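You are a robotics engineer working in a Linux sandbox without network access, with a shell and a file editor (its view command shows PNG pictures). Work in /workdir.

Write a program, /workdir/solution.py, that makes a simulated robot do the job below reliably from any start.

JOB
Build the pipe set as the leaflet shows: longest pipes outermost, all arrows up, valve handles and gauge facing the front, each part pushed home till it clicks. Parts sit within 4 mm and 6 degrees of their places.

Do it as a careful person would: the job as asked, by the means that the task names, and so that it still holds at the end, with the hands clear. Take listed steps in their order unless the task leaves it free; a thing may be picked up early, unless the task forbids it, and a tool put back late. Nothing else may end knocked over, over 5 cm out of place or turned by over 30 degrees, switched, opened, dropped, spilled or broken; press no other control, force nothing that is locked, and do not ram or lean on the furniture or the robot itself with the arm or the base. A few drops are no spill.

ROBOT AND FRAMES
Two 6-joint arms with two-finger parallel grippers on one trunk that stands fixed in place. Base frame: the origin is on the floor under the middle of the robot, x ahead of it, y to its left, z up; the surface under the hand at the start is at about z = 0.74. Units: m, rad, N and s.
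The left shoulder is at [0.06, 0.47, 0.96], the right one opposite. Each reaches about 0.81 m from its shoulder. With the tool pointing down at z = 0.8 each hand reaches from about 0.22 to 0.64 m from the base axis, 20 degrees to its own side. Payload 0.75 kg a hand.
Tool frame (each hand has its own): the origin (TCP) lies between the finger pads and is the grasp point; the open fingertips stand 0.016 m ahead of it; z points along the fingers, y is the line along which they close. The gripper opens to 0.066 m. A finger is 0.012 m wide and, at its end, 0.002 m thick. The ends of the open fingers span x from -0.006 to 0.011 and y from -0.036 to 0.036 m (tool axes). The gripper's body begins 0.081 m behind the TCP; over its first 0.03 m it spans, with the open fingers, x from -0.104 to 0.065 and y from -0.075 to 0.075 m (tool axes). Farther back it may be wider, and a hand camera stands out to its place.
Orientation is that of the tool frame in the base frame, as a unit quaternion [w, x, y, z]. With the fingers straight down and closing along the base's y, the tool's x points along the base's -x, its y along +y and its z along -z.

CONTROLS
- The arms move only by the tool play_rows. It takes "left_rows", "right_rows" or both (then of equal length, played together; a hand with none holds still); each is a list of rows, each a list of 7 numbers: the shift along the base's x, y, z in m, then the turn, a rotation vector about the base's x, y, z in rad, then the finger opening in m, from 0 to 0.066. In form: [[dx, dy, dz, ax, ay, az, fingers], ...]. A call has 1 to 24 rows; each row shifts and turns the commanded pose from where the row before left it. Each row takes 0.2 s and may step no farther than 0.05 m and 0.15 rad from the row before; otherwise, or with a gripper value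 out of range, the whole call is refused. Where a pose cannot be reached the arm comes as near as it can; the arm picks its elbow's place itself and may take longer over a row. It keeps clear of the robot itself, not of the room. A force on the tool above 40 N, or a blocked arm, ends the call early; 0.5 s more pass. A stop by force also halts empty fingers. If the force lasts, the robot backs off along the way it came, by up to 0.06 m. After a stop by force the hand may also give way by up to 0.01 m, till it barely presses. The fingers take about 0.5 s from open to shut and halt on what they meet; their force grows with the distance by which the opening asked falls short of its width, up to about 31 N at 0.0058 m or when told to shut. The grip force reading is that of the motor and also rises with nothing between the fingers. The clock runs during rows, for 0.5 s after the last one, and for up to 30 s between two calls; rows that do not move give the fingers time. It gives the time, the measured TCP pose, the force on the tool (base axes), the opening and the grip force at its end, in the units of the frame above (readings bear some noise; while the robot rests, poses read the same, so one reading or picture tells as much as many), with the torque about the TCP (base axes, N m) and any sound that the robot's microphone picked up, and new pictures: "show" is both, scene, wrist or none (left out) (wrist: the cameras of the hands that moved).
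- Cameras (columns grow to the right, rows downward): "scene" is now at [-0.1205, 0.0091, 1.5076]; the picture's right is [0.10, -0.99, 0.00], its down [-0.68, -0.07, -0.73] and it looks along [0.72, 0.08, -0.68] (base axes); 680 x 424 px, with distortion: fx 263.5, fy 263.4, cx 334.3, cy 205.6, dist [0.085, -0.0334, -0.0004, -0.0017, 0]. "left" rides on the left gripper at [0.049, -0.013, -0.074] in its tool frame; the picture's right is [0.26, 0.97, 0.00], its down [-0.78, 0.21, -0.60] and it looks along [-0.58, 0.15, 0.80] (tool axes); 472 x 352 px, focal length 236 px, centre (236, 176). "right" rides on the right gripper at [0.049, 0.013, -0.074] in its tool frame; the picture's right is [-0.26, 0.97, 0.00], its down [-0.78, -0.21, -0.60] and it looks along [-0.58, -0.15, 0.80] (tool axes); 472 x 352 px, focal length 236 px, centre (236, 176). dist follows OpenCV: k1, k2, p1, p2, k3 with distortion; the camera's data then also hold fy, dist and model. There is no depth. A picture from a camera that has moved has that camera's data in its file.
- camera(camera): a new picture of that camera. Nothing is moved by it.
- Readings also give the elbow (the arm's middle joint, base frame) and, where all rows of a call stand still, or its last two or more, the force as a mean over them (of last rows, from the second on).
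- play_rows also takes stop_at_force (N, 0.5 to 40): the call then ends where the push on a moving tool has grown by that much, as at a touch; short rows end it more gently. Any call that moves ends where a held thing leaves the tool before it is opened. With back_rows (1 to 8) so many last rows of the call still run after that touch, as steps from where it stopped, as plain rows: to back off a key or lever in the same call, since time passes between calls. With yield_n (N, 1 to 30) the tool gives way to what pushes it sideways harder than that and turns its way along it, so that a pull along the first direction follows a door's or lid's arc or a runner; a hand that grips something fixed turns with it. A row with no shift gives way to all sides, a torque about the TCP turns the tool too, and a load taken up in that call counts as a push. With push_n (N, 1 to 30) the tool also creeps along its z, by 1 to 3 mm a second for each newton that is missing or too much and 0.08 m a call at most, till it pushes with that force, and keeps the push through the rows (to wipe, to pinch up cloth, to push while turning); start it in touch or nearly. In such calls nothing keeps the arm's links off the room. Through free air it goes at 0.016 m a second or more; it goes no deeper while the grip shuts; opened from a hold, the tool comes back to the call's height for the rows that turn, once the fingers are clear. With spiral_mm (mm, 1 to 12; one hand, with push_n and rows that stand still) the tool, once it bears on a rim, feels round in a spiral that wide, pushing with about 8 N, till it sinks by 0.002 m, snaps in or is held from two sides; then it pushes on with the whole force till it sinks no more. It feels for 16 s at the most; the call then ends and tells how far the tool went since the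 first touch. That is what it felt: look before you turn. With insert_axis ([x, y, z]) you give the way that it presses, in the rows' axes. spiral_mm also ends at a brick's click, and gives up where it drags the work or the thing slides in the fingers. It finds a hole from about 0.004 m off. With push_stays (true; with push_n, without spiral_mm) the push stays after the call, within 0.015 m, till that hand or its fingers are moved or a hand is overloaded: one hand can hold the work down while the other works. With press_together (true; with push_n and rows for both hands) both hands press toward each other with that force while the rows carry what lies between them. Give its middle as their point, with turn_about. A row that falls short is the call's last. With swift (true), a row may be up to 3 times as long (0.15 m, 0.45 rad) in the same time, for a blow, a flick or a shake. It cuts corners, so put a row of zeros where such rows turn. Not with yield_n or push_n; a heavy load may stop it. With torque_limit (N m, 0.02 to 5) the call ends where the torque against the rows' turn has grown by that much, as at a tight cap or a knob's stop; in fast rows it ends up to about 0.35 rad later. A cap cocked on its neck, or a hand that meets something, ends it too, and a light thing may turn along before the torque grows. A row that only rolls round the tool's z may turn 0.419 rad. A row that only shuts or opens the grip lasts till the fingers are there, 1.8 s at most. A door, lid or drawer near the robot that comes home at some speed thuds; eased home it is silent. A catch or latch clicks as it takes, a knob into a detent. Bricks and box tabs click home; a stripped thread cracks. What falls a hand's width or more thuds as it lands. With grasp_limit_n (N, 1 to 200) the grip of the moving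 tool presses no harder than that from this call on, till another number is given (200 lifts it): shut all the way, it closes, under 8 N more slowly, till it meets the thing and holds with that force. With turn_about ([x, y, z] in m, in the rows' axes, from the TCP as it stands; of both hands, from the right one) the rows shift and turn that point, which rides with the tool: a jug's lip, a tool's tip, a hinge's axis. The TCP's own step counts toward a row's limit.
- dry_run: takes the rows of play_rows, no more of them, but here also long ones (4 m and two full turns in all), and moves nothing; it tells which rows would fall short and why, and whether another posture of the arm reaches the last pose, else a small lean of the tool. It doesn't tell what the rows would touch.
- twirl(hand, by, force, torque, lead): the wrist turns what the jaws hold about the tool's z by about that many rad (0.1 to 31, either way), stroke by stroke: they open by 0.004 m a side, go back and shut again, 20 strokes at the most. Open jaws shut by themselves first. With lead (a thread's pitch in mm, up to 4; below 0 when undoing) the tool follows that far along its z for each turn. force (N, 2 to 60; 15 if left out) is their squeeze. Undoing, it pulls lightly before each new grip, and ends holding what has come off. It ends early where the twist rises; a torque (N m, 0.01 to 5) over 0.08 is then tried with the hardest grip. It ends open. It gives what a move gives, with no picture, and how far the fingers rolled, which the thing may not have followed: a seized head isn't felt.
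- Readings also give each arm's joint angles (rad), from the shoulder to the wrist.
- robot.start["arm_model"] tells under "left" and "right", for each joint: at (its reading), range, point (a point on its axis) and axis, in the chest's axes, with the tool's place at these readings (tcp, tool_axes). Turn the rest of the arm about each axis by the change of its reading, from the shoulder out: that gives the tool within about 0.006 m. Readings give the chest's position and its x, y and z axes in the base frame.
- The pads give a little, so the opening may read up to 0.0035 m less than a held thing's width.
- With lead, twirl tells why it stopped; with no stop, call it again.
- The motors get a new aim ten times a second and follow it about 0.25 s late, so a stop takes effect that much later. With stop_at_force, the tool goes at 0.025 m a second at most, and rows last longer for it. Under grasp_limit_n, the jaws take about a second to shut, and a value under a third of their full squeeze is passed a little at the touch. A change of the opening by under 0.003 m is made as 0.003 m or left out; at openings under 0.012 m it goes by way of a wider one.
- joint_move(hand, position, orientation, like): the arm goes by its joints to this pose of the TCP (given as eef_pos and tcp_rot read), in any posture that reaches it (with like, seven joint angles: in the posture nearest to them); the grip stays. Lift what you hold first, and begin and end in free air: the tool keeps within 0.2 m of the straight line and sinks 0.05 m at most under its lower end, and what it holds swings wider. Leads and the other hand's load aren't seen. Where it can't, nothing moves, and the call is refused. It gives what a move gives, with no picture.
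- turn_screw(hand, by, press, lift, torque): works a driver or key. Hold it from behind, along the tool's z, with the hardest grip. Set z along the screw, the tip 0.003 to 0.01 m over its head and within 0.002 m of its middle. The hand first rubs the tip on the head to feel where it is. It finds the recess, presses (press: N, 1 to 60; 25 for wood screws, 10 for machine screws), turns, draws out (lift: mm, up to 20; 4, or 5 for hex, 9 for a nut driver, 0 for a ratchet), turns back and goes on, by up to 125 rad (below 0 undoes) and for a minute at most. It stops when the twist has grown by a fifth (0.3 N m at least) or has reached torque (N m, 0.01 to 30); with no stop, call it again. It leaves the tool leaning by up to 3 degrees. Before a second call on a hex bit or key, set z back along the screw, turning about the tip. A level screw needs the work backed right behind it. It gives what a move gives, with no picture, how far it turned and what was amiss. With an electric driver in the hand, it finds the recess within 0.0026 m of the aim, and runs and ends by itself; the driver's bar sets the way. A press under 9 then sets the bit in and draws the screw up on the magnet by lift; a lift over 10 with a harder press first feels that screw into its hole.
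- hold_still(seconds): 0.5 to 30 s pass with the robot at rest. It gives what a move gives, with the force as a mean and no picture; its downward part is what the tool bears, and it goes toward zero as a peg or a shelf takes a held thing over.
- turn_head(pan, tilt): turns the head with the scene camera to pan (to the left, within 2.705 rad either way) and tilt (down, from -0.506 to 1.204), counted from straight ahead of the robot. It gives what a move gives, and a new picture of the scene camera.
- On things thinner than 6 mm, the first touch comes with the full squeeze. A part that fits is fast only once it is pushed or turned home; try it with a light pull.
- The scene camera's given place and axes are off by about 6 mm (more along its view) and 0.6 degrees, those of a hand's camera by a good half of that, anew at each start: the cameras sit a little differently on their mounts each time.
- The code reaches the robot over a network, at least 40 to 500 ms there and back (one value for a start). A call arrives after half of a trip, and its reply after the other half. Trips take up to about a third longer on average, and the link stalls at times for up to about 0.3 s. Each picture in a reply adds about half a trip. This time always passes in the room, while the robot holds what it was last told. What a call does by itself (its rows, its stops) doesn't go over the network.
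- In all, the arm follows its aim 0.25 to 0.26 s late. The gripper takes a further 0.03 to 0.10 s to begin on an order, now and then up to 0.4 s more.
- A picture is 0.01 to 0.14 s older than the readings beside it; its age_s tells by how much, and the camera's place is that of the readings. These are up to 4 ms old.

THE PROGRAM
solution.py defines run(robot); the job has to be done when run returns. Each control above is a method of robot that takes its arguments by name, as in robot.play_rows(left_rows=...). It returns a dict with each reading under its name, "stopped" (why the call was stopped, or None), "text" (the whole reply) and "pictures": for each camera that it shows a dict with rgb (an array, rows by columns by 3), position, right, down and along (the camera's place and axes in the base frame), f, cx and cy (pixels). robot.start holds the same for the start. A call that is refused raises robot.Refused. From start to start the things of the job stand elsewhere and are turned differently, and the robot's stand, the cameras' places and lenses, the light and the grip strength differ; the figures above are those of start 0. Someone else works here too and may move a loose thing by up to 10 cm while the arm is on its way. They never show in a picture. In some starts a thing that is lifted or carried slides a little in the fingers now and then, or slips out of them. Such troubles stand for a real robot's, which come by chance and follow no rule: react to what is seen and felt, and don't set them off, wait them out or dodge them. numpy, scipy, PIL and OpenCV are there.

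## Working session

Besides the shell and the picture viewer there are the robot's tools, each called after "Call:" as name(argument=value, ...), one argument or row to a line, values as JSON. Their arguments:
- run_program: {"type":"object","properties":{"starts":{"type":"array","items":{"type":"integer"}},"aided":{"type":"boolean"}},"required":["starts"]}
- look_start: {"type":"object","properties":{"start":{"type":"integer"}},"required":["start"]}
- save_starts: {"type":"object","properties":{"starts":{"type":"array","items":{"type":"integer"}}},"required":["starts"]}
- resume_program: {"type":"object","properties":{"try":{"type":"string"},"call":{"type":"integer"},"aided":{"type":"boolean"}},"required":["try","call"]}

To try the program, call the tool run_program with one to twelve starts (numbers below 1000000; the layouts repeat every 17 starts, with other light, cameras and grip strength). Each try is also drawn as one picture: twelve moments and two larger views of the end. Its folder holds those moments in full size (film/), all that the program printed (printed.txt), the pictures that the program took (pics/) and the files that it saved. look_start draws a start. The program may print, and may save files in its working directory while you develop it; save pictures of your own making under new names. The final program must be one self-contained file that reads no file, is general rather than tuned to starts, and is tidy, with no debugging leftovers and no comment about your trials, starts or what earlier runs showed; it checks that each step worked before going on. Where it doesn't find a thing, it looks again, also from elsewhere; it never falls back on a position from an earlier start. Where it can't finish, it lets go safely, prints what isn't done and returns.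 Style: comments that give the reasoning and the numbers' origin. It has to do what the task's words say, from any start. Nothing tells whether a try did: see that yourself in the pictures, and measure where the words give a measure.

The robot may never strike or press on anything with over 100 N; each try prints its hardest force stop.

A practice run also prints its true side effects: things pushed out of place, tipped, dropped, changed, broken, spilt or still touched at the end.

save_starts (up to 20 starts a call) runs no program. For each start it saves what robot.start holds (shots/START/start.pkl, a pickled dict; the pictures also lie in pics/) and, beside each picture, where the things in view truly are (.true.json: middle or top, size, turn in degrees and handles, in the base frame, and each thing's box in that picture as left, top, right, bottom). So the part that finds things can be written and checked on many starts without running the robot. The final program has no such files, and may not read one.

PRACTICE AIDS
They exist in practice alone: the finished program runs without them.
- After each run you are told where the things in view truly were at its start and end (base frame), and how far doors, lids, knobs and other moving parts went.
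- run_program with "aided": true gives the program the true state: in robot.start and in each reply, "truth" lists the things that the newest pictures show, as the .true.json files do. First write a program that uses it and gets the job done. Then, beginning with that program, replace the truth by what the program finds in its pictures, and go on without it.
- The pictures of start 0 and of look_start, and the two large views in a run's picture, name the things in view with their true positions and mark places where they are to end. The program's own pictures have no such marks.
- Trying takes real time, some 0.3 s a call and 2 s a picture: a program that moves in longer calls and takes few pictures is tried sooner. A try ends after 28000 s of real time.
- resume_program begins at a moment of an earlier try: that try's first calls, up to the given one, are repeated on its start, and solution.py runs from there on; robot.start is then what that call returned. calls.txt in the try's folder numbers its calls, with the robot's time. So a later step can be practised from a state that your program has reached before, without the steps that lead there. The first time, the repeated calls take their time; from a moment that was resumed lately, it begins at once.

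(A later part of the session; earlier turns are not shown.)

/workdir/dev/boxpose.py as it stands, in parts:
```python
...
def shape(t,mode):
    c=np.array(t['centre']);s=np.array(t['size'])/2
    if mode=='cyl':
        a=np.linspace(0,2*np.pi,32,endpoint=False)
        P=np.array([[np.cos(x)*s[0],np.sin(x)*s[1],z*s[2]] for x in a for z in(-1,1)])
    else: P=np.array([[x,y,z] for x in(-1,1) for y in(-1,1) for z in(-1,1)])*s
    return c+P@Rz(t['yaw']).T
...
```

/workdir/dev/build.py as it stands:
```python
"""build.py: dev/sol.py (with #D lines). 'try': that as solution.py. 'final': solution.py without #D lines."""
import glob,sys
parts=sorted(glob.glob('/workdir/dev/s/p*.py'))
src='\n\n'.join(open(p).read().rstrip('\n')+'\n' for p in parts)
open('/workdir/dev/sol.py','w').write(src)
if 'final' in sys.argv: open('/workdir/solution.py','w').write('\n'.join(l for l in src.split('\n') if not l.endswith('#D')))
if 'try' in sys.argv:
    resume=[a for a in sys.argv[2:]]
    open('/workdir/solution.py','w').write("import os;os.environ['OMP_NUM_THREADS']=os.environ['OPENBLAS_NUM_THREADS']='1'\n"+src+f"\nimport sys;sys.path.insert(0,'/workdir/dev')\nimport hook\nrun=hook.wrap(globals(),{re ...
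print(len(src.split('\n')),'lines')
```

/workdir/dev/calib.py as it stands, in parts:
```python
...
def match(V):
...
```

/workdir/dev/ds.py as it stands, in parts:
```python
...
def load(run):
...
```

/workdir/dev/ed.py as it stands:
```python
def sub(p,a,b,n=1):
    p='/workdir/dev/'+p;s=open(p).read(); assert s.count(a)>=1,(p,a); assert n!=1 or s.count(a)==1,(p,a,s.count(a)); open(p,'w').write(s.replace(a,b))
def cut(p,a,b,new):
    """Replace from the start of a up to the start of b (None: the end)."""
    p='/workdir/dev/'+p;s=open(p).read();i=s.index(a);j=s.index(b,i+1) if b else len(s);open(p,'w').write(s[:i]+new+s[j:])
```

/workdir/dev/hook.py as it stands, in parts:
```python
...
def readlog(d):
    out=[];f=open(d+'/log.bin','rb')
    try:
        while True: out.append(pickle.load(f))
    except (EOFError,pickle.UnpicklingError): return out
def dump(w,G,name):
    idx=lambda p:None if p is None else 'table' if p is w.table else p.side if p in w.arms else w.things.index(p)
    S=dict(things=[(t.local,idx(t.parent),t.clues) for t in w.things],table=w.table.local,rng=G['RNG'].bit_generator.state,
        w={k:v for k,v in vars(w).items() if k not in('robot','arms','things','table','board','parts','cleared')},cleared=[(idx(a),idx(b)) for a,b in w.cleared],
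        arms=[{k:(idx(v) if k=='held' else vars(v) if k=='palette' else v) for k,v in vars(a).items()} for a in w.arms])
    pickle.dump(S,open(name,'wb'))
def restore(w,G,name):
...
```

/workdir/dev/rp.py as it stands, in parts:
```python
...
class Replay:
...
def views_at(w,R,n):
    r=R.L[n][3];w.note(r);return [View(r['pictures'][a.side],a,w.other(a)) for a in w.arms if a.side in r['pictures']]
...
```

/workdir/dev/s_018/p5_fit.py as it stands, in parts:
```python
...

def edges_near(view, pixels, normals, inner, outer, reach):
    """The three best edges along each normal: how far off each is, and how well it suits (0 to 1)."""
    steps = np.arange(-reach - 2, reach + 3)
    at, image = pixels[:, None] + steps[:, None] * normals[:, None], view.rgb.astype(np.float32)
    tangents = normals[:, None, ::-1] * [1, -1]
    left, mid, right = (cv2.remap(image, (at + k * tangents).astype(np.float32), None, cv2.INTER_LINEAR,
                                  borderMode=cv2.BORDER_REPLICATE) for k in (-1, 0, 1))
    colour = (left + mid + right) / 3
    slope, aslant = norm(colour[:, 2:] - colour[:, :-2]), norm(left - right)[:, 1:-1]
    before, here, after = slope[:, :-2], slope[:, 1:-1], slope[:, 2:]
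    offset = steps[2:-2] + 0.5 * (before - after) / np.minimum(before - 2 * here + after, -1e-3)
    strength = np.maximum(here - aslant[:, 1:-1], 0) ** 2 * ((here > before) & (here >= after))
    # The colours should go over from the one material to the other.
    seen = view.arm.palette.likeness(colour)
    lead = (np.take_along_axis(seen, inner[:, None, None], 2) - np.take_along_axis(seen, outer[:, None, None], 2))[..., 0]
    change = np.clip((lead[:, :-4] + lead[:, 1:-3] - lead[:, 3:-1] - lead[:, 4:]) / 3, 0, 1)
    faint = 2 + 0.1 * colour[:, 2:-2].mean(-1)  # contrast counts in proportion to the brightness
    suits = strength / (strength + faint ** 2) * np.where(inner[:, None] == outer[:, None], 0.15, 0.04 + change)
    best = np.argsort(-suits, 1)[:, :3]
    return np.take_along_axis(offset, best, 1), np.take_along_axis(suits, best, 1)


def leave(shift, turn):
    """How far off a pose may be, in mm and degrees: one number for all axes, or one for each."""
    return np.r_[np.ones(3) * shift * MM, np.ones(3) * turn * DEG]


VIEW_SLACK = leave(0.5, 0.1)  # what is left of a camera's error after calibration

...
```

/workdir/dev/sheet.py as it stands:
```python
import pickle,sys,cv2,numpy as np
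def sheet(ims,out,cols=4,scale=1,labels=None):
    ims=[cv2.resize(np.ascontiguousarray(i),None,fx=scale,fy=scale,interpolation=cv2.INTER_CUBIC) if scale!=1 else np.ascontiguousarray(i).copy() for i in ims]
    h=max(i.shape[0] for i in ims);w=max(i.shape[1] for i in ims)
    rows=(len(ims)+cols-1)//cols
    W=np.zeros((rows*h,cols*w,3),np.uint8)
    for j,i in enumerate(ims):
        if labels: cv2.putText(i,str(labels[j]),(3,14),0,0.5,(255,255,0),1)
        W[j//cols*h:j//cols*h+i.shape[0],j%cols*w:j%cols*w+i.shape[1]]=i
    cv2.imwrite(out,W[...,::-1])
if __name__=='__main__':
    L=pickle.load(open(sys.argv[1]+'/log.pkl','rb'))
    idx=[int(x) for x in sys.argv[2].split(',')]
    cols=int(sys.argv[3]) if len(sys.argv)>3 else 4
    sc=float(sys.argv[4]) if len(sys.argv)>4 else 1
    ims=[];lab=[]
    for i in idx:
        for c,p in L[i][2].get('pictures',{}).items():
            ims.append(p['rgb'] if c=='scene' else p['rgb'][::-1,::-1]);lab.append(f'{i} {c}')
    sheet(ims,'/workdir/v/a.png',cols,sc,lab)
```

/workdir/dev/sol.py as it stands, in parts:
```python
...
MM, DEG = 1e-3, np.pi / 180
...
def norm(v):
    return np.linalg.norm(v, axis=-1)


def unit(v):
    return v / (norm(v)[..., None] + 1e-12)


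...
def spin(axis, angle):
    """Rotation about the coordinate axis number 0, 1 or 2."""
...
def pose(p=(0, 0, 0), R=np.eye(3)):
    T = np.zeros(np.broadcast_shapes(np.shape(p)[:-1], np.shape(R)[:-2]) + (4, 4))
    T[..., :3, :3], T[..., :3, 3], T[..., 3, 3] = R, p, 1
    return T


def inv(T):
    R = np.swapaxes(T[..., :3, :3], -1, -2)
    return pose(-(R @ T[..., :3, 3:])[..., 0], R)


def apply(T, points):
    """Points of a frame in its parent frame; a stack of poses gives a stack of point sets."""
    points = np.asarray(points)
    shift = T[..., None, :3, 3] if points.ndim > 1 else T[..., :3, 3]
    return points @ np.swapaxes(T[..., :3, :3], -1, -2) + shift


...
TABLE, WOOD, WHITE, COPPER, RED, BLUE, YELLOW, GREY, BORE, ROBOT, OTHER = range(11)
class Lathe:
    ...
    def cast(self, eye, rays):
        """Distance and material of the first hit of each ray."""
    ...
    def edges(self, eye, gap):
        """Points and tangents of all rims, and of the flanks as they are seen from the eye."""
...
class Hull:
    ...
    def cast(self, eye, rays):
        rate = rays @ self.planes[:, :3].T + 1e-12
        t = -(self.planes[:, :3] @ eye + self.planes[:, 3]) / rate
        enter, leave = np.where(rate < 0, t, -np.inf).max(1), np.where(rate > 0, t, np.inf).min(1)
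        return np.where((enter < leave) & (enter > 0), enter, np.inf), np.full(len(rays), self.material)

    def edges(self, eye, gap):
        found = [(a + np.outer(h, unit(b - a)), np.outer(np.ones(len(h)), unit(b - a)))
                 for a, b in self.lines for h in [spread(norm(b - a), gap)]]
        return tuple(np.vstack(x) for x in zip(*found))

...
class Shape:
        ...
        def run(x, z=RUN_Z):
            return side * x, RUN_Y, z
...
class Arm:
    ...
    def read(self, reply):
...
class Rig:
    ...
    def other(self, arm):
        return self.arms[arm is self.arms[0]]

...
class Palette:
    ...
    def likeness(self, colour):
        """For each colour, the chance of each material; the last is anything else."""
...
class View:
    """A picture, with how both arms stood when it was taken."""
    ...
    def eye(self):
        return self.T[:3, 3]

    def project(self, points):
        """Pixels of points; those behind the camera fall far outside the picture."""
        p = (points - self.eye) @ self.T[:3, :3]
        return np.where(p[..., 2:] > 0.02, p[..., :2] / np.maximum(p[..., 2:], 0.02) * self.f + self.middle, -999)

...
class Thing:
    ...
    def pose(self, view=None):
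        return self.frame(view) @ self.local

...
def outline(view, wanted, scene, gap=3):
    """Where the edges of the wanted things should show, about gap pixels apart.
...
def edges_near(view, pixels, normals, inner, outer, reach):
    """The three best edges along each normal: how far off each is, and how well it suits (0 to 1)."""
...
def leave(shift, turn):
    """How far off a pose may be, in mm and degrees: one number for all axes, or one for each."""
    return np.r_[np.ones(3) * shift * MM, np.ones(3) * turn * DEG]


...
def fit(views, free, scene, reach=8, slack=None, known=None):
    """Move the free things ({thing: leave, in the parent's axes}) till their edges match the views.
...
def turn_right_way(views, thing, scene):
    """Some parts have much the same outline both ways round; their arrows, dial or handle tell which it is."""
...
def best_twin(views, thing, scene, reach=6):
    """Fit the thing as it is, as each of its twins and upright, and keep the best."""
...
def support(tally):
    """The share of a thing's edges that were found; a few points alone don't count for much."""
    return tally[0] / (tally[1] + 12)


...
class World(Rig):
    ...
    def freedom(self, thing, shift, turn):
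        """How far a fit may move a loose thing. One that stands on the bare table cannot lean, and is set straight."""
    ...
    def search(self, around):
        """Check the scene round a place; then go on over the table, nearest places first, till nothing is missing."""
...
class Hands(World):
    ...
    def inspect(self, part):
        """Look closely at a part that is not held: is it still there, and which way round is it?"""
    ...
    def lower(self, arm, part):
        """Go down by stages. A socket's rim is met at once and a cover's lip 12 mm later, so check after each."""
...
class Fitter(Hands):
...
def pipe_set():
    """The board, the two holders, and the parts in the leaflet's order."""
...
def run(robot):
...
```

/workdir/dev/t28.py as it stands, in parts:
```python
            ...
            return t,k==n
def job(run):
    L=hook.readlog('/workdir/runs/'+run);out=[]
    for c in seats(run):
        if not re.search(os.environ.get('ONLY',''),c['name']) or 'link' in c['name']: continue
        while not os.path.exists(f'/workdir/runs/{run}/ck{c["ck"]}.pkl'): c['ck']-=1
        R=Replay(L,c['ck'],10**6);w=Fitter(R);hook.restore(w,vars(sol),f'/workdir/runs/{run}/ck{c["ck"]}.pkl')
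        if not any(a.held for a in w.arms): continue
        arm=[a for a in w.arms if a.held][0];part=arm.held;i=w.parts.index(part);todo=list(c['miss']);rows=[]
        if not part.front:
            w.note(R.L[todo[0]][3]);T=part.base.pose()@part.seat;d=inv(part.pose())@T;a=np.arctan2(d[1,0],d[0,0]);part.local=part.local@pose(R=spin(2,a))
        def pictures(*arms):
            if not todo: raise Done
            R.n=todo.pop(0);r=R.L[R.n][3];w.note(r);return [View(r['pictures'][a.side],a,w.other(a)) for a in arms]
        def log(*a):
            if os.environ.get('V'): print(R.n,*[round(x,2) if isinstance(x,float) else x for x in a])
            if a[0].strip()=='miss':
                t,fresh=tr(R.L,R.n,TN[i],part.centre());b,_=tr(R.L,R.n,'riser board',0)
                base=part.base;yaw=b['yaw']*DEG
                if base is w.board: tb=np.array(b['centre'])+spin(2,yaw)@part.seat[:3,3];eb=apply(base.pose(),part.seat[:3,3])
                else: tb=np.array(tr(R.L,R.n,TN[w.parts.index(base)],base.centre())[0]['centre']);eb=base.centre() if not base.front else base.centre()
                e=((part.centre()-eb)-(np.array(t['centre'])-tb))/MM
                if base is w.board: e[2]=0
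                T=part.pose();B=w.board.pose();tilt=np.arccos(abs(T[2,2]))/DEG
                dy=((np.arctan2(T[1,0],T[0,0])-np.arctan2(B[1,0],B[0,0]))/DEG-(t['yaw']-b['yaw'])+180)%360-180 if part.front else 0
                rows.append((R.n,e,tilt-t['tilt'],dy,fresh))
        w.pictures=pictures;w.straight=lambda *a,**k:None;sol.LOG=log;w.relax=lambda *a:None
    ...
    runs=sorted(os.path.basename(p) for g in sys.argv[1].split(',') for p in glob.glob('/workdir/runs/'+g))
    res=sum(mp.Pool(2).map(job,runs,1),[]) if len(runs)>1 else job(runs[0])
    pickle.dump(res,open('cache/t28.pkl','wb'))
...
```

```bash
cd /workdir/dev; python3 - <<'E'
s=open('t28.py').read()
s=s.replace("        if not re.search(os.environ.get('ONLY'","        if PIC and not any((run[-2:],n) in PIC for n in c['miss']+[c['check']]): continue\n        if not re.search(os.environ.get('ONLY'")
s=s.replace("def job(run):","PIC=[(x.split(':')[0],int(x.split(':')[1])) for x in os.environ.get('PIC','').split(',') if x];IM={}\ndef job(run):")
s=s.replace("return [View(r['pictures'][a.side],a,w.other(a)) for a in arms]","VS[:]=[View(r['pictures'][a.side],a,w.other(a)) for a in arms];return list(VS)")
s=s.replace("todo=list(c['miss']);","todo=list(c['miss']);VS=[];")
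s=s.replace("                rows.append((R.n,e,tilt","""                if (run[-2:],R.n) in PIC:
                    print(run,R.n,e,'tilt est',round(tilt,1),'true',t['tilt'],'dyaw',round(dy,1));IM[run,R.n]=[crop(v,w.scene,[part,base],part) for v in VS]
                rows.append((R.n,e,tilt""")
s=s.replace("def job(run):","""def crop(v,scene,wanted,part,S=int(os.environ.get('S',500))):
    c=apply(part.pose(v),part.middle*[1,1,.7]);r=1.2*part.shape.radius*v.f/norm(c-v.eye);u0=v.project(c);k=S/2/r
    M=np.array([[k,0,S/2-k*u0[0]],[0,k,S/2-k*u0[1]]]);im=cv2.warpAffine(v.rgb,M,(S,S),flags=cv2.INTER_CUBIC)
    P,u,n,a,b,o=outline(v,wanted,scene,3)
    if len(P):
        off,su=edges_near(v,u,n,a,b,4);sh=su*np.exp(-.5*(off/.7)**2);sh=sh.sum(1)/(sh.sum(1)+.06)
        for x,s,c in zip(u@M[:,:2].T+M[:,2],sh,a!=b): cv2.circle(im,tuple(np.round(x).astype(int)),1,((0,255,0) if s>.5 else (255,0,255)) if c else (255,255,0),-1)
    return im[::-1,::-1]
def job(run):""",1)
s=s.replace("    res=sum(mp","""    if PIC:
        for r in runs:
            if r[-2:] in [p[0] for p in PIC]: job(r)
        sheet(sum(IM.values(),[]),'/workdir/v/a.png',int(os.environ.get('C',4)));sys.exit()
    res=sum(mp""")
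open('t28.py','w').write(s)
E
time S=420 PIC=20:510,29:510,24:560,24:586,19:453,26:797 python3 t28.py '019_*' 2>&1 | tail
```

```text
019_start19 453 [-0.8 -1.7 -0.2] tilt est 0.3 true 3 dyaw -3.9
019_start20 510 [-0.9 -0.3 -1.5] tilt est 0.2 true 3 dyaw 0
019_start24 560 [ 2.   0.8 -0.8] tilt est 0.3 true 4 dyaw 5.7
019_start24 586 [ 3.3 -0.4 -0.8] tilt est 0.3 true 9 dyaw 2.6
019_start26 797 [-1.2 -3.2 -1.2] tilt est 1.1 true 2 dyaw -1.4
019_start29 510 [-0.7  0.8 -0.1] tilt est 0.8 true 5 dyaw 0
real	0m8.774s
user	0m13.359s
sys	0m0.504s
```

View /workdir/v/a.png

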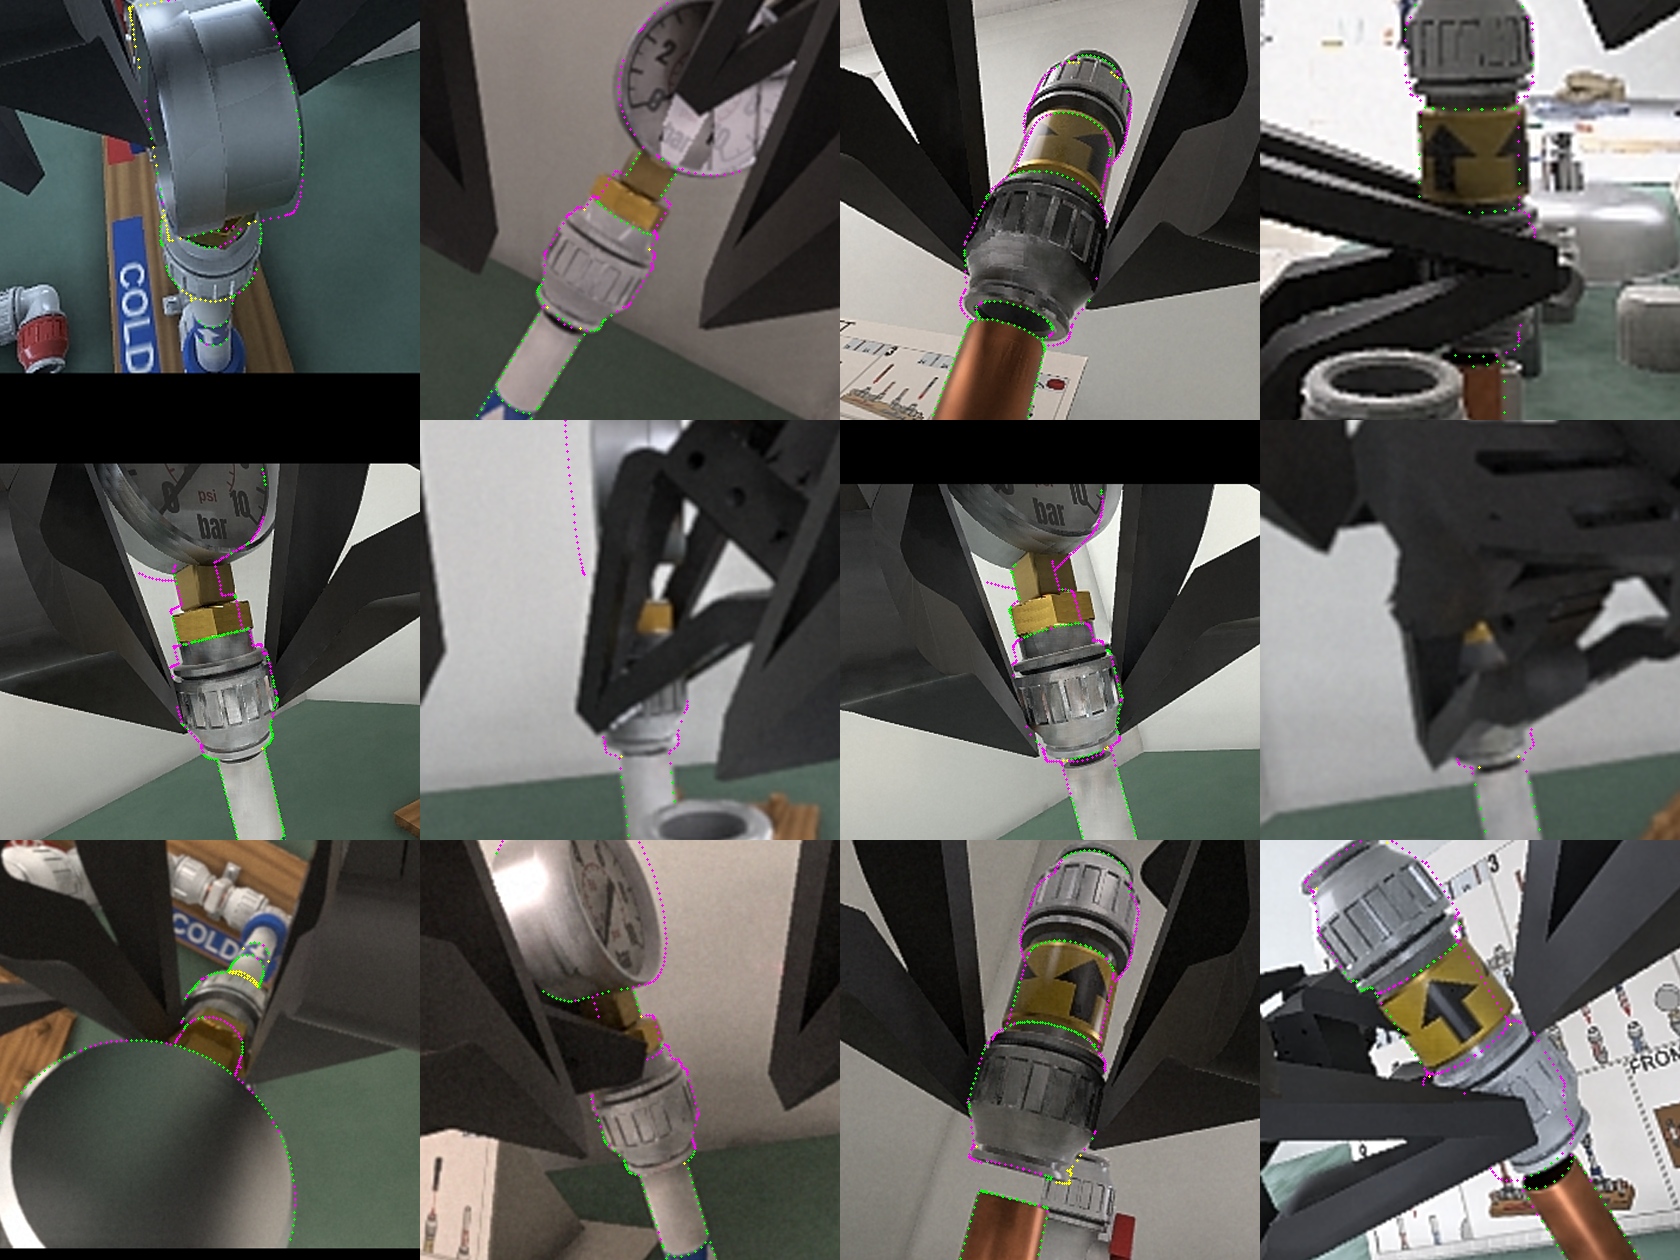

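```bash
cd /workdir/dev; cp -r s s_019b; python3 - <<'E'
from ed import sub,cut
s=open('s/p5_fit.py').read()
a=s.index('def edges_near');b=s.index('def leave')
new='''def edges_near(view, pixels, normals, inner, outer, reach):
    """The three best edges along each normal: how far off each is, and how well it suits (0 to 1)."""
    steps = np.arange(-reach - 2, reach + 7)
    at, image = pixels[:, None] + steps[:, None] * normals[:, None], view.rgb.astype(np.float32)
    tangents = normals[:, None, ::-1] * [1, -1]
    left, mid, right = (cv2.remap(image, (at + k * tangents).astype(np.float32), None, cv2.INTER_LINEAR,
                                  borderMode=cv2.BORDER_REPLICATE) for k in (-1, 0, 1))
    colour = (left + mid + right) / 3
    slope, aslant = norm(colour[:, 2:] - colour[:, :-2]), norm(left - right)[:, 2:-6]
    before, here, after = slope[:, :-6], slope[:, 1:-5], slope[:, 2:-4]
    offset = steps[2:-6] + 0.5 * (before - after) / np.minimum(before - 2 * here + after, -1e-3)
    strength = np.maximum(here - aslant, 0) ** 2 * ((here > before) & (here >= after))
    faint = 2 + 0.1 * colour[:, 2:-6].mean(-1)  # contrast counts in proportion to the brightness
    # The colours should go over from the one material to the other.
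    seen = view.arm.palette.likeness(colour)
    inside, outside = (np.take_along_axis(seen, material[:, None, None], 2)[..., 0] for material in (inner, outer))
    lead = (inside - outside)[:, :-4]
    change = np.clip((lead[:, :-4] + lead[:, 1:-3] - lead[:, 3:-1] - lead[:, 4:]) / 3, 0, 1)
    # That tells nothing of white before a white wall. There the outline is the edge beyond which all is calm.
    stir = np.maximum.accumulate(slope[:, ::-1], 1)[:, ::-1][:, 4:-2]
    calm = 0.8 * np.exp(-(stir / (0.5 * faint + 0.12 * here)) ** 2)
    change = np.where(outer[:, None] == OTHER, np.maximum(change * (1 - inside[:, -3:].mean(1, keepdims=True)), calm), change)
    suits = strength / (strength + faint ** 2) * np.where(inner[:, None] == outer[:, None], 0.15, 0.04 + change)
    best = np.argsort(-suits, 1)[:, :3]
    return np.take_along_axis(offset, best, 1), np.take_along_axis(suits, best, 1)


'''
open('s/p5_fit.py','w').write(s[:a]+new+s[b:])
E
python3 build.py; time S=420 PIC=20:510,29:510,24:560,25:437,19:453,26:797 python3 t28.py '019_*' 2>&1 | tail
```

```text
2390 lines
019_start19 453 [-0.8 -1.7 -0.2] tilt est 0.3 true 3 dyaw -3.9
019_start20 510 [-0.9 -0.3 -1.5] tilt est 0.2 true 3 dyaw 0
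019_start24 560 [ 2.   0.8 -0.8] tilt est 0.3 true 4 dyaw 5.7
019_start25 437 [ 9.1  3.7 -0.5] tilt est 0.4 true 1 dyaw 0
019_start26 797 [-1.2 -3.2 -1.2] tilt est 1.1 true 2 dyaw -1.4
019_start29 510 [-0.7  0.8 -0.1] tilt est 0.8 true 5 dyaw 0
real	0m9.018s
user	0m14.848s
sys	0m0.552s
```

```bash
cd /workdir/dev; cat build.py; grep -c calm sol.py s/p5_fit.py; echo "OWN=$OWN"; ls -la sol.py __pycache__ | head
```

```text
"""build.py: dev/sol.py (with #D lines). 'try': that as solution.py. 'final': solution.py without #D lines."""
import glob,sys
parts=sorted(glob.glob('/workdir/dev/s/p*.py'))
src='\n\n'.join(open(p).read().rstrip('\n')+'\n' for p in parts)
open('/workdir/dev/sol.py','w').write(src)
if 'final' in sys.argv: open('/workdir/solution.py','w').write('\n'.join(l for l in src.split('\n') if not l.endswith('#D')))
if 'try' in sys.argv:
    resume=[a for a in sys.argv[2:]]
    open('/workdir/solution.py','w').write("import os;os.environ['OMP_NUM_THREADS']=os.environ['OPENBLAS_NUM_THREADS']='1'\n"+src+f"\nimport sys;sys.path.insert(0,'/workdir/dev')\nimport hook\nrun=hook.wrap(globals(),{resume!r})\n")
print(len(src.split('\n')),'lines')
sol.py:3
s/p5_fit.py:3
OWN=
-rw-r--r-- 1 agent agent 127777 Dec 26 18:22 sol.py

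__pycache__:
total 216
drwxr-xr-x 2 agent agent   4096 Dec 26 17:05 .
drwxr-xr-x 7 agent agent   4096 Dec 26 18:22 ..
-rw-r--r-- 1 agent agent   9825 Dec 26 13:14 ctl.cpython-313.pyc
-rw-r--r-- 1 agent agent  11556 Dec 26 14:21 ds.cpython-313.pyc
-rw-r--r-- 1 agent agent  10802 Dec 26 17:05 hook.cpython-313.pyc
-rw-r--r-- 1 agent agent  16034 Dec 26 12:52 lib.cpython-313.pyc
```

```bash
cd /workdir/dev; grep -n "^def edges_near\|^def leave" sol.py; python3 - <<'E'
import sys;sys.argv=['x']
from rp import *
import inspect
print(sol.__file__, 'calm' in inspect.getsource(sol.edges_near))
E
V=1 PIC=25:437 python3 t28.py '019_*' | cut -c1-200
```

```text
932:def edges_near(view, pixels, normals, inner, outer, reach):
959:def leave(shift, turn):
/workdir/dev/sol.py True
433     refit [-4.3 -0.6  3.5] [-0.4 -5.8  0.7] [ 11. -12.  -5.  -2.  22. -21.  23.] [132. 309.]
433     measure (array([-0.4,  0.1,  0.4,  0.2, -1.1, -0.4]), np.float64(0.31)) (array([ 0.1,  0.1, -0.1,  0.3,  0.2,  0. ]), np.float64(0.61)) (array([-1.9, -0.2,  0.6,  0.1,  0.1,  0.2]), np.float64
433       support board [502. 655.] 0.76
433     refit [-0.1  0.3  0.1] [-0.4 -0.1  0.7] [-14. -66. -38. -39. -19. -62. -30.] [157. 501.]
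433       support check valve [157. 501.] 0.31
433       way round check valve [32.2 12.7] 
433     miss [-5.  10.1 40.6  5.2  3.8 -0. ]
435     measure (array([ 0.5, -0.1, -0.5,  0.2,  1.3, -0.3]), np.float64(0.31)) (array([-0.1,  0. ,  0.3, -0.1, -0. ,  0. ]), np.float64(0.62)) (array([ 1.7,  0.5,  0.8,  0.1,  0. , -0.1]), np.float64
435       support board [490. 699.] 0.7
435     miss [ 1.8 -4.4 26.7 -1.2 -1.   0.2]
437     measure (array([-0.2, -0.2,  0.1, -0.1, -0.5,  0.2]), np.float64(0.29)) (array([-0.3, -0. , -0.1, -0. , -0. , -0. ]), np.float64(0.59)) (array([-0.5, -0.7,  0.7,  0. , -0. ,  0. ]), np.float64
437       support board [499. 690.] 0.72
437     miss [-0.3 -0.2 29.5  0.   0.1  0. ]
019_start25 437 [ 9.1  3.7 -0.5] tilt est 0.4 true 1 dyaw 0
```

```bash
cd /workdir/dev; sed -n 100,150p s/p2_shapes.py; sed -n 1,60p s/p6_find.py
```

```text
            p = (a + u[..., None] * (b - a) + v[..., None] * (c - a))[u + v <= 1]
            points.append(p[thinned(p, gap)])
            normals.append(np.tile(normal, (len(points[-1]), 1)))
        return np.vstack(points), np.vstack(normals), np.full(sum(map(len, points)), self.material)

    def contains(self, points):
        return (points @ self.planes[:, :3].T + self.planes[:, 3] < 0).all(1)


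def spread(length, gap, at_least=0):
    """Evenly spread places along a length, about a gap apart."""
    n = max(round(length / gap), at_least)
    return (np.arange(n) + 0.5) * length / max(n, 1)


def ring(radius, gap):
    """Outward directions round a circle, about a gap apart."""
    return spin(2, spread(2 * np.pi, gap / radius, 3))[..., 0]


def box(x, y, z, material):
    return Hull(list(itertools.product(x, y, z)), material)


def cast(eye, rays, things):
    """Distance, material and index of the first thing that each ray hits. Things: (solids, pose)."""
    depth, material, which = np.full(len(rays), 9.0), np.full(len(rays), TABLE), np.full(len(rays), -1)
    for k, (solids, T) in enumerate(things):
        o, d = (eye - T[:3, 3]) @ T[:3, :3], rays @ T[:3, :3]
        centres, radii = np.array([s.centre for s in solids]) - o, np.array([s.radius for s in solids])
        near = (centres @ d.T) ** 2 > ((centres ** 2).sum(1) - radii ** 2)[:, None]
        for solid, i in zip(solids, map(np.flatnonzero, near)):
            if len(i):
                t, m = solid.cast(o, d[i])
                first = t < depth[i]
                depth[i[first]], material[i[first]], which[i[first]] = t[first], m[first], k
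    return depth, material, which


SKIN_GAP = 2.5


class Shape:
    """Solids, with points on their common surface.

    Twins are the turns (rotation vectors) after which it looks much the same. A half turn about
    the axis flip changes next to nothing in its outline; signs may name the spot (a box, in mm)
    in which arrow heads or a dial tell those two ways apart.
    """

    def __init__(self, solids, twins=(), flip=None, signs=None):
# ----------------------------------------------------------------------------------------------
# Finding things. A guess at a pose is rated by how much better the colours in the pictures are
# explained with the thing there than without it.
# ----------------------------------------------------------------------------------------------

# How often a material (row) looks like another (column): tapes and labels bear white signs, white
# turns grey in the shade, and a bore shows the material of its wall.
LOOKS_LIKE = np.eye(OTHER + 1, dtype=np.float32) + 0.02
LOOKS_LIKE[[RED, BLUE, WHITE, GREY, COPPER], [WHITE, WHITE, GREY, WHITE, WOOD]] = 0.15
LOOKS_LIKE[[GREY, WHITE, YELLOW], ROBOT] = 0.15, 0.06, 0.1
LOOKS_LIKE[BORE, TABLE + 1:] = 0.5


class Evidence:
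    """Pictures at half size, with the depth and the fitness of the known scene in each pixel."""

    def __init__(self, views, table, scene):
        self.views, self.table = views, table
        self.seen, self.fitness, self.depth, self.shown = [], [], [], []
        for view in views:
            likeness = view.arm.palette.likeness(view.blocks(2))
            fitness = np.log(likeness @ LOOKS_LIKE.T)
            rays = view.rays(view.grid(2))
            depth = (table.local[:3, 3] - view.eye) @ table.local[:3, 2] / np.minimum(rays @ table.local[:3, 2], -1e-3)
            depth[view.robot_mask()[::2, ::2]] = 0
            # Walls, the floor and the leaflet make wide fields that are not table; nothing there needs explaining.
            seen = likeness.argmax(-1).astype(np.uint8)
            wide = (int(0.04 * view.f / max(view.eye[2] - TABLE_Z - 0.1, 0.06)),) * 2
            strange, bare = (cv2.blur((m & (depth > 0)).astype(np.float32), wide)
                             for m in (~np.isin(seen, (TABLE, WOOD)), seen == TABLE))
            backdrop = cv2.dilate(((strange > 0.7) & (bare < 0.04)).astype(np.uint8), np.ones(wide)) > 0
            fitness[..., OTHER] = fitness[..., TABLE:OTHER].max(-1)
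            self.seen.append(seen)
            self.fitness.append(fitness.astype(np.float16))
            self.depth.append(depth.astype(np.float32))
            self.shown.append(np.where(backdrop, OTHER, TABLE).astype(np.uint8))
        for thing in scene:
            self.add(thing)

    def add(self, thing):
        for view, depth, shown in zip(self.views, self.depth, self.shown):
            T = thing.pose(view)
            corners = view.project(apply(T, thing.shape.points[::7])) / 2
            (left, top), (right, bottom) = np.clip([corners.min(0) - 3, corners.max(0) + 4], 0, 999).astype(int)
            window = np.s_[top:bottom, left:right]
            rays = view.rays(view.grid(2)[window])
            far, material, _ = cast(view.eye, rays.reshape(-1, 3), [(thing.shape.solids, T)])
            nearer = far.reshape(rays.shape[:2]) < np.minimum(depth[window], 5)
            depth[window][nearer], shown[window][nearer] = far[nearer.ravel()], material[nearer.ravel()]

    def look_up(self, k, points):
        """Row and column of points in picture k, and whether nothing known hides them there."""
        view = self.views[k]
        pixels = view.project(points)
        column, row = np.moveaxis(np.clip((pixels + 0.5) // 2, 0, view.size // 2 - 1).astype(int), -1, 0)
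        return (row, column), view.inside(pixels) & (norm(points - view.eye) < self.depth[k][row, column] + 2 * MM)

    def spots(self, colours, radius):
        """Places where the pictures agree on those colours and no known thing has them."""
        odd = [np.isin(seen, colours) & (depth > 0) & (shown != OTHER)
```

```bash
cd /workdir/dev; python3 - <<'E'
s=open('s/p5_fit.py').read()
a=s.index('    # The colours should go over');b=s.index('    suits = strength /')
new='''    # The colours should go over from the one material to the other.
    seen = view.arm.palette.likeness(colour)
    inside, outside = (np.take_along_axis(seen, material[:, None, None], 2)[..., 0] for material in (inner, outer))
    backdrop = (outer[:, None] == TABLE) * (1 - outside[:, -3:].mean(1, keepdims=True))  # a wall, not the table
    lead = (inside * (1 - backdrop * inside[:, -3:].mean(1, keepdims=True)) - outside)[:, :-4]
    change = np.clip((lead[:, :-4] + lead[:, 1:-3] - lead[:, 3:-1] - lead[:, 4:]) / 3, 0, 1)
    # That tells nothing of white before a white wall. There the outline is the edge beyond which all is calm.
    stir = np.maximum.accumulate(slope[:, ::-1], 1)[:, ::-1][:, 4:-2]
    change = np.maximum(change, 0.8 * backdrop * np.exp(-(stir / (0.5 * faint + 0.12 * here)) ** 2))
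'''
open('s/p5_fit.py','w').write(s[:a]+new+s[b:])
E
python3 build.py; time S=420 PIC=20:510,29:510,24:560,25:437,19:453,26:797 python3 t28.py '019_*' 2>&1 | tail
```

```text
2390 lines
019_start19 453 [-0.7 -1.1 -0.6] tilt est 0.6 true 3 dyaw -1.8
019_start20 510 [-0.4  0.  -0.1] tilt est 2.5 true 3 dyaw 0
019_start24 560 [-0.6 -2.4 -0.3] tilt est 5.2 true 4 dyaw 5.3
019_start25 437 [ 0.4 -0.7 -1.5] tilt est 0.9 true 1 dyaw 0
019_start26 790 the gauge is held another way than planned
019_start29 510 [-0.6 -0.2  0.3] tilt est 5.9 true 5 dyaw 0
real	0m9.025s
user	0m14.696s
sys	0m0.599s
```

View /workdir/v/a.png

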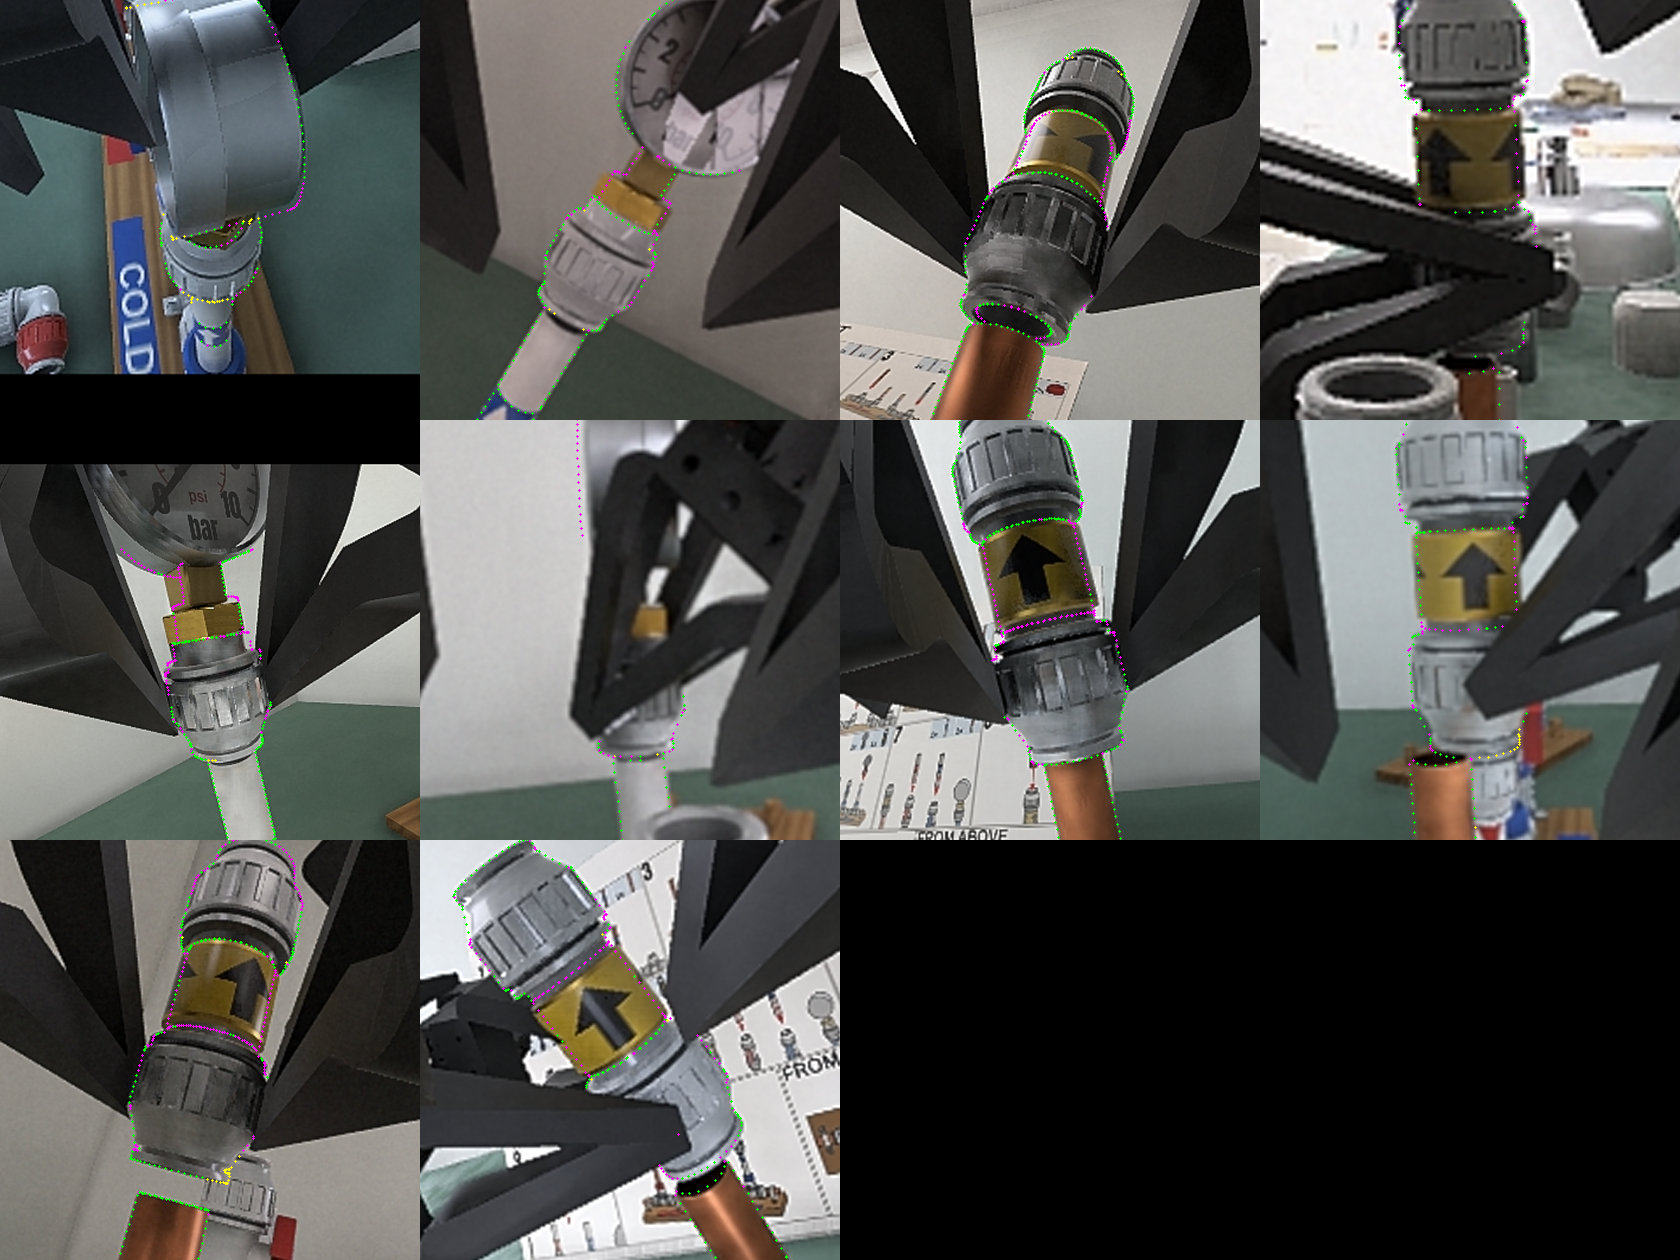

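```bash
cd /workdir/dev; cat > t29.py <<'E'
"""t29.py index: collect views of a seated/inspected part with fitted poses into cache/t29_index.pkl"""
from t28 import *
i=int(sys.argv[1]);out=[]
for run in sorted(os.path.basename(p) for p in glob.glob('/workdir/runs/019_*')):
    L=hook.readlog('/workdir/runs/'+run)
    cks=sorted(int(os.path.basename(p)[2:-4]) for p in glob.glob(f'/workdir/runs/{run}/ck*.pkl'))
    names=[l for l in open(f'/workdir/runs/{run}/log.txt')]
    R=Replay(L,0,10**6);w=Fitter(R);part=w.parts[i]
    for l in names:
        m=re.match(r'\s*(\d+)\s+\d+s ([A-Z ]+) (pick|seat) ',l)
        if not m or m[2].strip().lower()!=part.name: continue
        n=int(m[1]);ck=max(c for c in cks if c<=n)
        if m[3]=='pick':
            hook.restore(w,vars(sol),f'/workdir/runs/{run}/ck{ck}.pkl');V=[]
            if part.local is None: continue
            for k in range(ck+1,n+5):
                if L[k][3].get('pictures'): V+=views_at(w,R,k)
            V=V[-3:]
            if len(V)<2: continue
            best_twin(V,part,w.scene,8);fit(V,{part:w.freedom(part,2,3)},w.scene,4,slack={v:leave(1,.2) for v in V});turn_right_way(V,part,w.scene)
            t=fit(V,{part:w.freedom(part,2,3)},w.scene,4,slack={v:leave(1,.2) for v in V})[part]
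            for v in V: out.append((run,v.rgb,v.f,v.middle,inv(part.pose())@v.T,support(t)))
pickle.dump(out,open(f'cache/t29_{i}.pkl','wb'))
for k,o in enumerate(out):
    e=o[4][:3,3]-Z*.05;print(k,o[0][-2:],'d %.0f az %.0f el %.0f'%(norm(e)*1000,np.degrees(np.arctan2(e[0],-e[1])),np.degrees(np.arcsin(e[2]/norm(e)))),round(o[5],2),end=' | ' if k%3<2 else '\n')
E
python3 t29.py 11; echo; python3 t29.py 10
```

```text
0 19 d 154 az -21 el 23 0.67 | 1 19 d 185 az -79 el 19 0.67 | 2 19 d 166 az 80 el 61 0.67
3 20 d 144 az -25 el 20 0.64 | 4 20 d 153 az 52 el 28 0.64 | 5 20 d 149 az 81 el 59 0.64
6 24 d 190 az -20 el 18 0.64 | 7 24 d 154 az 44 el 27 0.64 | 8 24 d 111 az -31 el 9 0.64
9 24 d 126 az -157 el 61 0.18 | 10 24 d 135 az 106 el 51 0.18 | 11 24 d 104 az -73 el 56 0.18
12 25 d 149 az -32 el 26 0.69 | 13 25 d 149 az 33 el 21 0.69 | 14 25 d 166 az 82 el 63 0.69
15 26 d 186 az 111 el -3 0.56 | 16 26 d 149 az -145 el -4 0.56 | 17 26 d 173 az 165 el -68 0.56
18 27 d 156 az -48 el 22 0.64 | 19 27 d 171 az 37 el 22 0.64 | 20 27 d 153 az 100 el 57 0.64
21 28 d 150 az 115 el -1 0.6 | 22 28 d 162 az -142 el 11 0.6 | 23 28 d 136 az -169 el 29 0.6
24 29 d 148 az -31 el 22 0.66 | 25 29 d 158 az 48 el 29 0.66 | 26 29 d 149 az 70 el 59 0.66

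0 19 d 144 az 138 el 15 0.61 | 1 19 d 147 az -149 el 15 0.61 | 2 19 d 142 az -163 el 17 0.61
3 20 d 144 az -19 el 10 0.57 | 4 20 d 141 az 59 el 34 0.57 | 5 20 d 141 az -175 el 6 0.57
6 24 d 136 az 142 el 12 0.58 | 7 24 d 138 az -157 el 15 0.58 | 8 24 d 121 az -166 el -14 0.58
9 25 d 165 az -166 el 13 0.56 | 10 25 d 134 az -50 el 18 0.56 | 11 25 d 132 az -159 el -2 0.56
12 25 d 134 az 6 el -1 0.59 | 13 25 d 162 az 64 el -12 0.59 | 14 25 d 148 az -9 el -17 0.59
15 26 d 134 az 39 el 13 0.59 | 16 26 d 153 az -25 el 15 0.59 | 17 26 d 144 az 20 el 44 0.59
18 26 d 143 az 10 el 17 0.62 | 19 26 d 141 az 68 el 13 0.62 | 20 26 d 158 az -148 el 58 0.62
21 26 d 138 az 24 el 13 0.18 | 22 26 d 159 az 73 el 18 0.18 | 23 26 d 151 az -90 el 78 0.18
24 27 d 141 az 179 el 1 0.6 | 25 27 d 144 az 124 el -14 0.6 | 26 27 d 157 az 167 el -33 0.6
27 28 d 140 az -159 el -6 0.63 | 28 28 d 155 az 127 el -13 0.63 | 29 28 d 149 az -147 el 38 0.63
30 29 d 155 az -170 el 14 0.59 | 31 29 d 133 az 97 el 19 0.59 | 32 29 d 139 az 170 el 1 0.59
```

```bash
cd /workdir/dev; cat > t30.py <<'E'
"""t30.py index views [cols]: enlarged views with the model's edges"""
from ds import *
i=int(sys.argv[1]);D=pickle.load(open(f'cache/t29_{i}.pkl','rb'));part=pipe_set()[2][i];ims=[]
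k=int(os.environ.get('K',6));zr=(-4,106 if i==11 else 86);xr=(-29,29) if i==11 else (-19,19)
for j in map(int,sys.argv[2].split(',')):
    run,rgb,f,mid,C,s=D[j];eye=C[:3,3];a=np.arctan2(eye[0],-eye[1]);T=pose(R=spin(2,a))
    def proj(P): p=(P-eye)@C[:3,:3];return p[:,:2]/p[:,2:]*f+mid
    X_,Z_=np.meshgrid(np.arange(xr[0],xr[1],1/k),np.arange(zr[1],zr[0],-1/k))
    u=proj(apply(T,np.stack([X_,0*X_,Z_],-1).reshape(-1,3)*MM)).reshape(*X_.shape,2).astype(np.float32)
    im=cv2.remap(rgb,u,None,cv2.INTER_CUBIC);im=np.clip(im*(190/np.quantile(im,.97)),0,255).astype(np.uint8)
    P=np.vstack([s.edges(eye,1.*MM)[0] for s in part.shape.solids]);d=cast(eye,unit(P-eye),[(part.shape.solids,np.eye(4))])[0];P=P[d>norm(P-eye)-.7*MM]
    e,Q=apply(inv(T),eye),apply(inv(T),P);Q=(e+(Q-e)*(-e[1]/(Q[:,1:2]-e[1])))/MM
    for q in Q:
        c,r=int(round((q[0]-xr[0])*k)),int(round((zr[1]-q[2])*k))
        if 0<=r<im.shape[0] and 0<=c<im.shape[1]: im[r,c]=(255,0,255)
    ims.append(im)
sheet(ims,'/workdir/v/a.png',int(sys.argv[3]) if len(sys.argv)>3 else len(ims))
E
K=8 python3 t30.py 11 8,1,15,21
```

```text
(no output)
```

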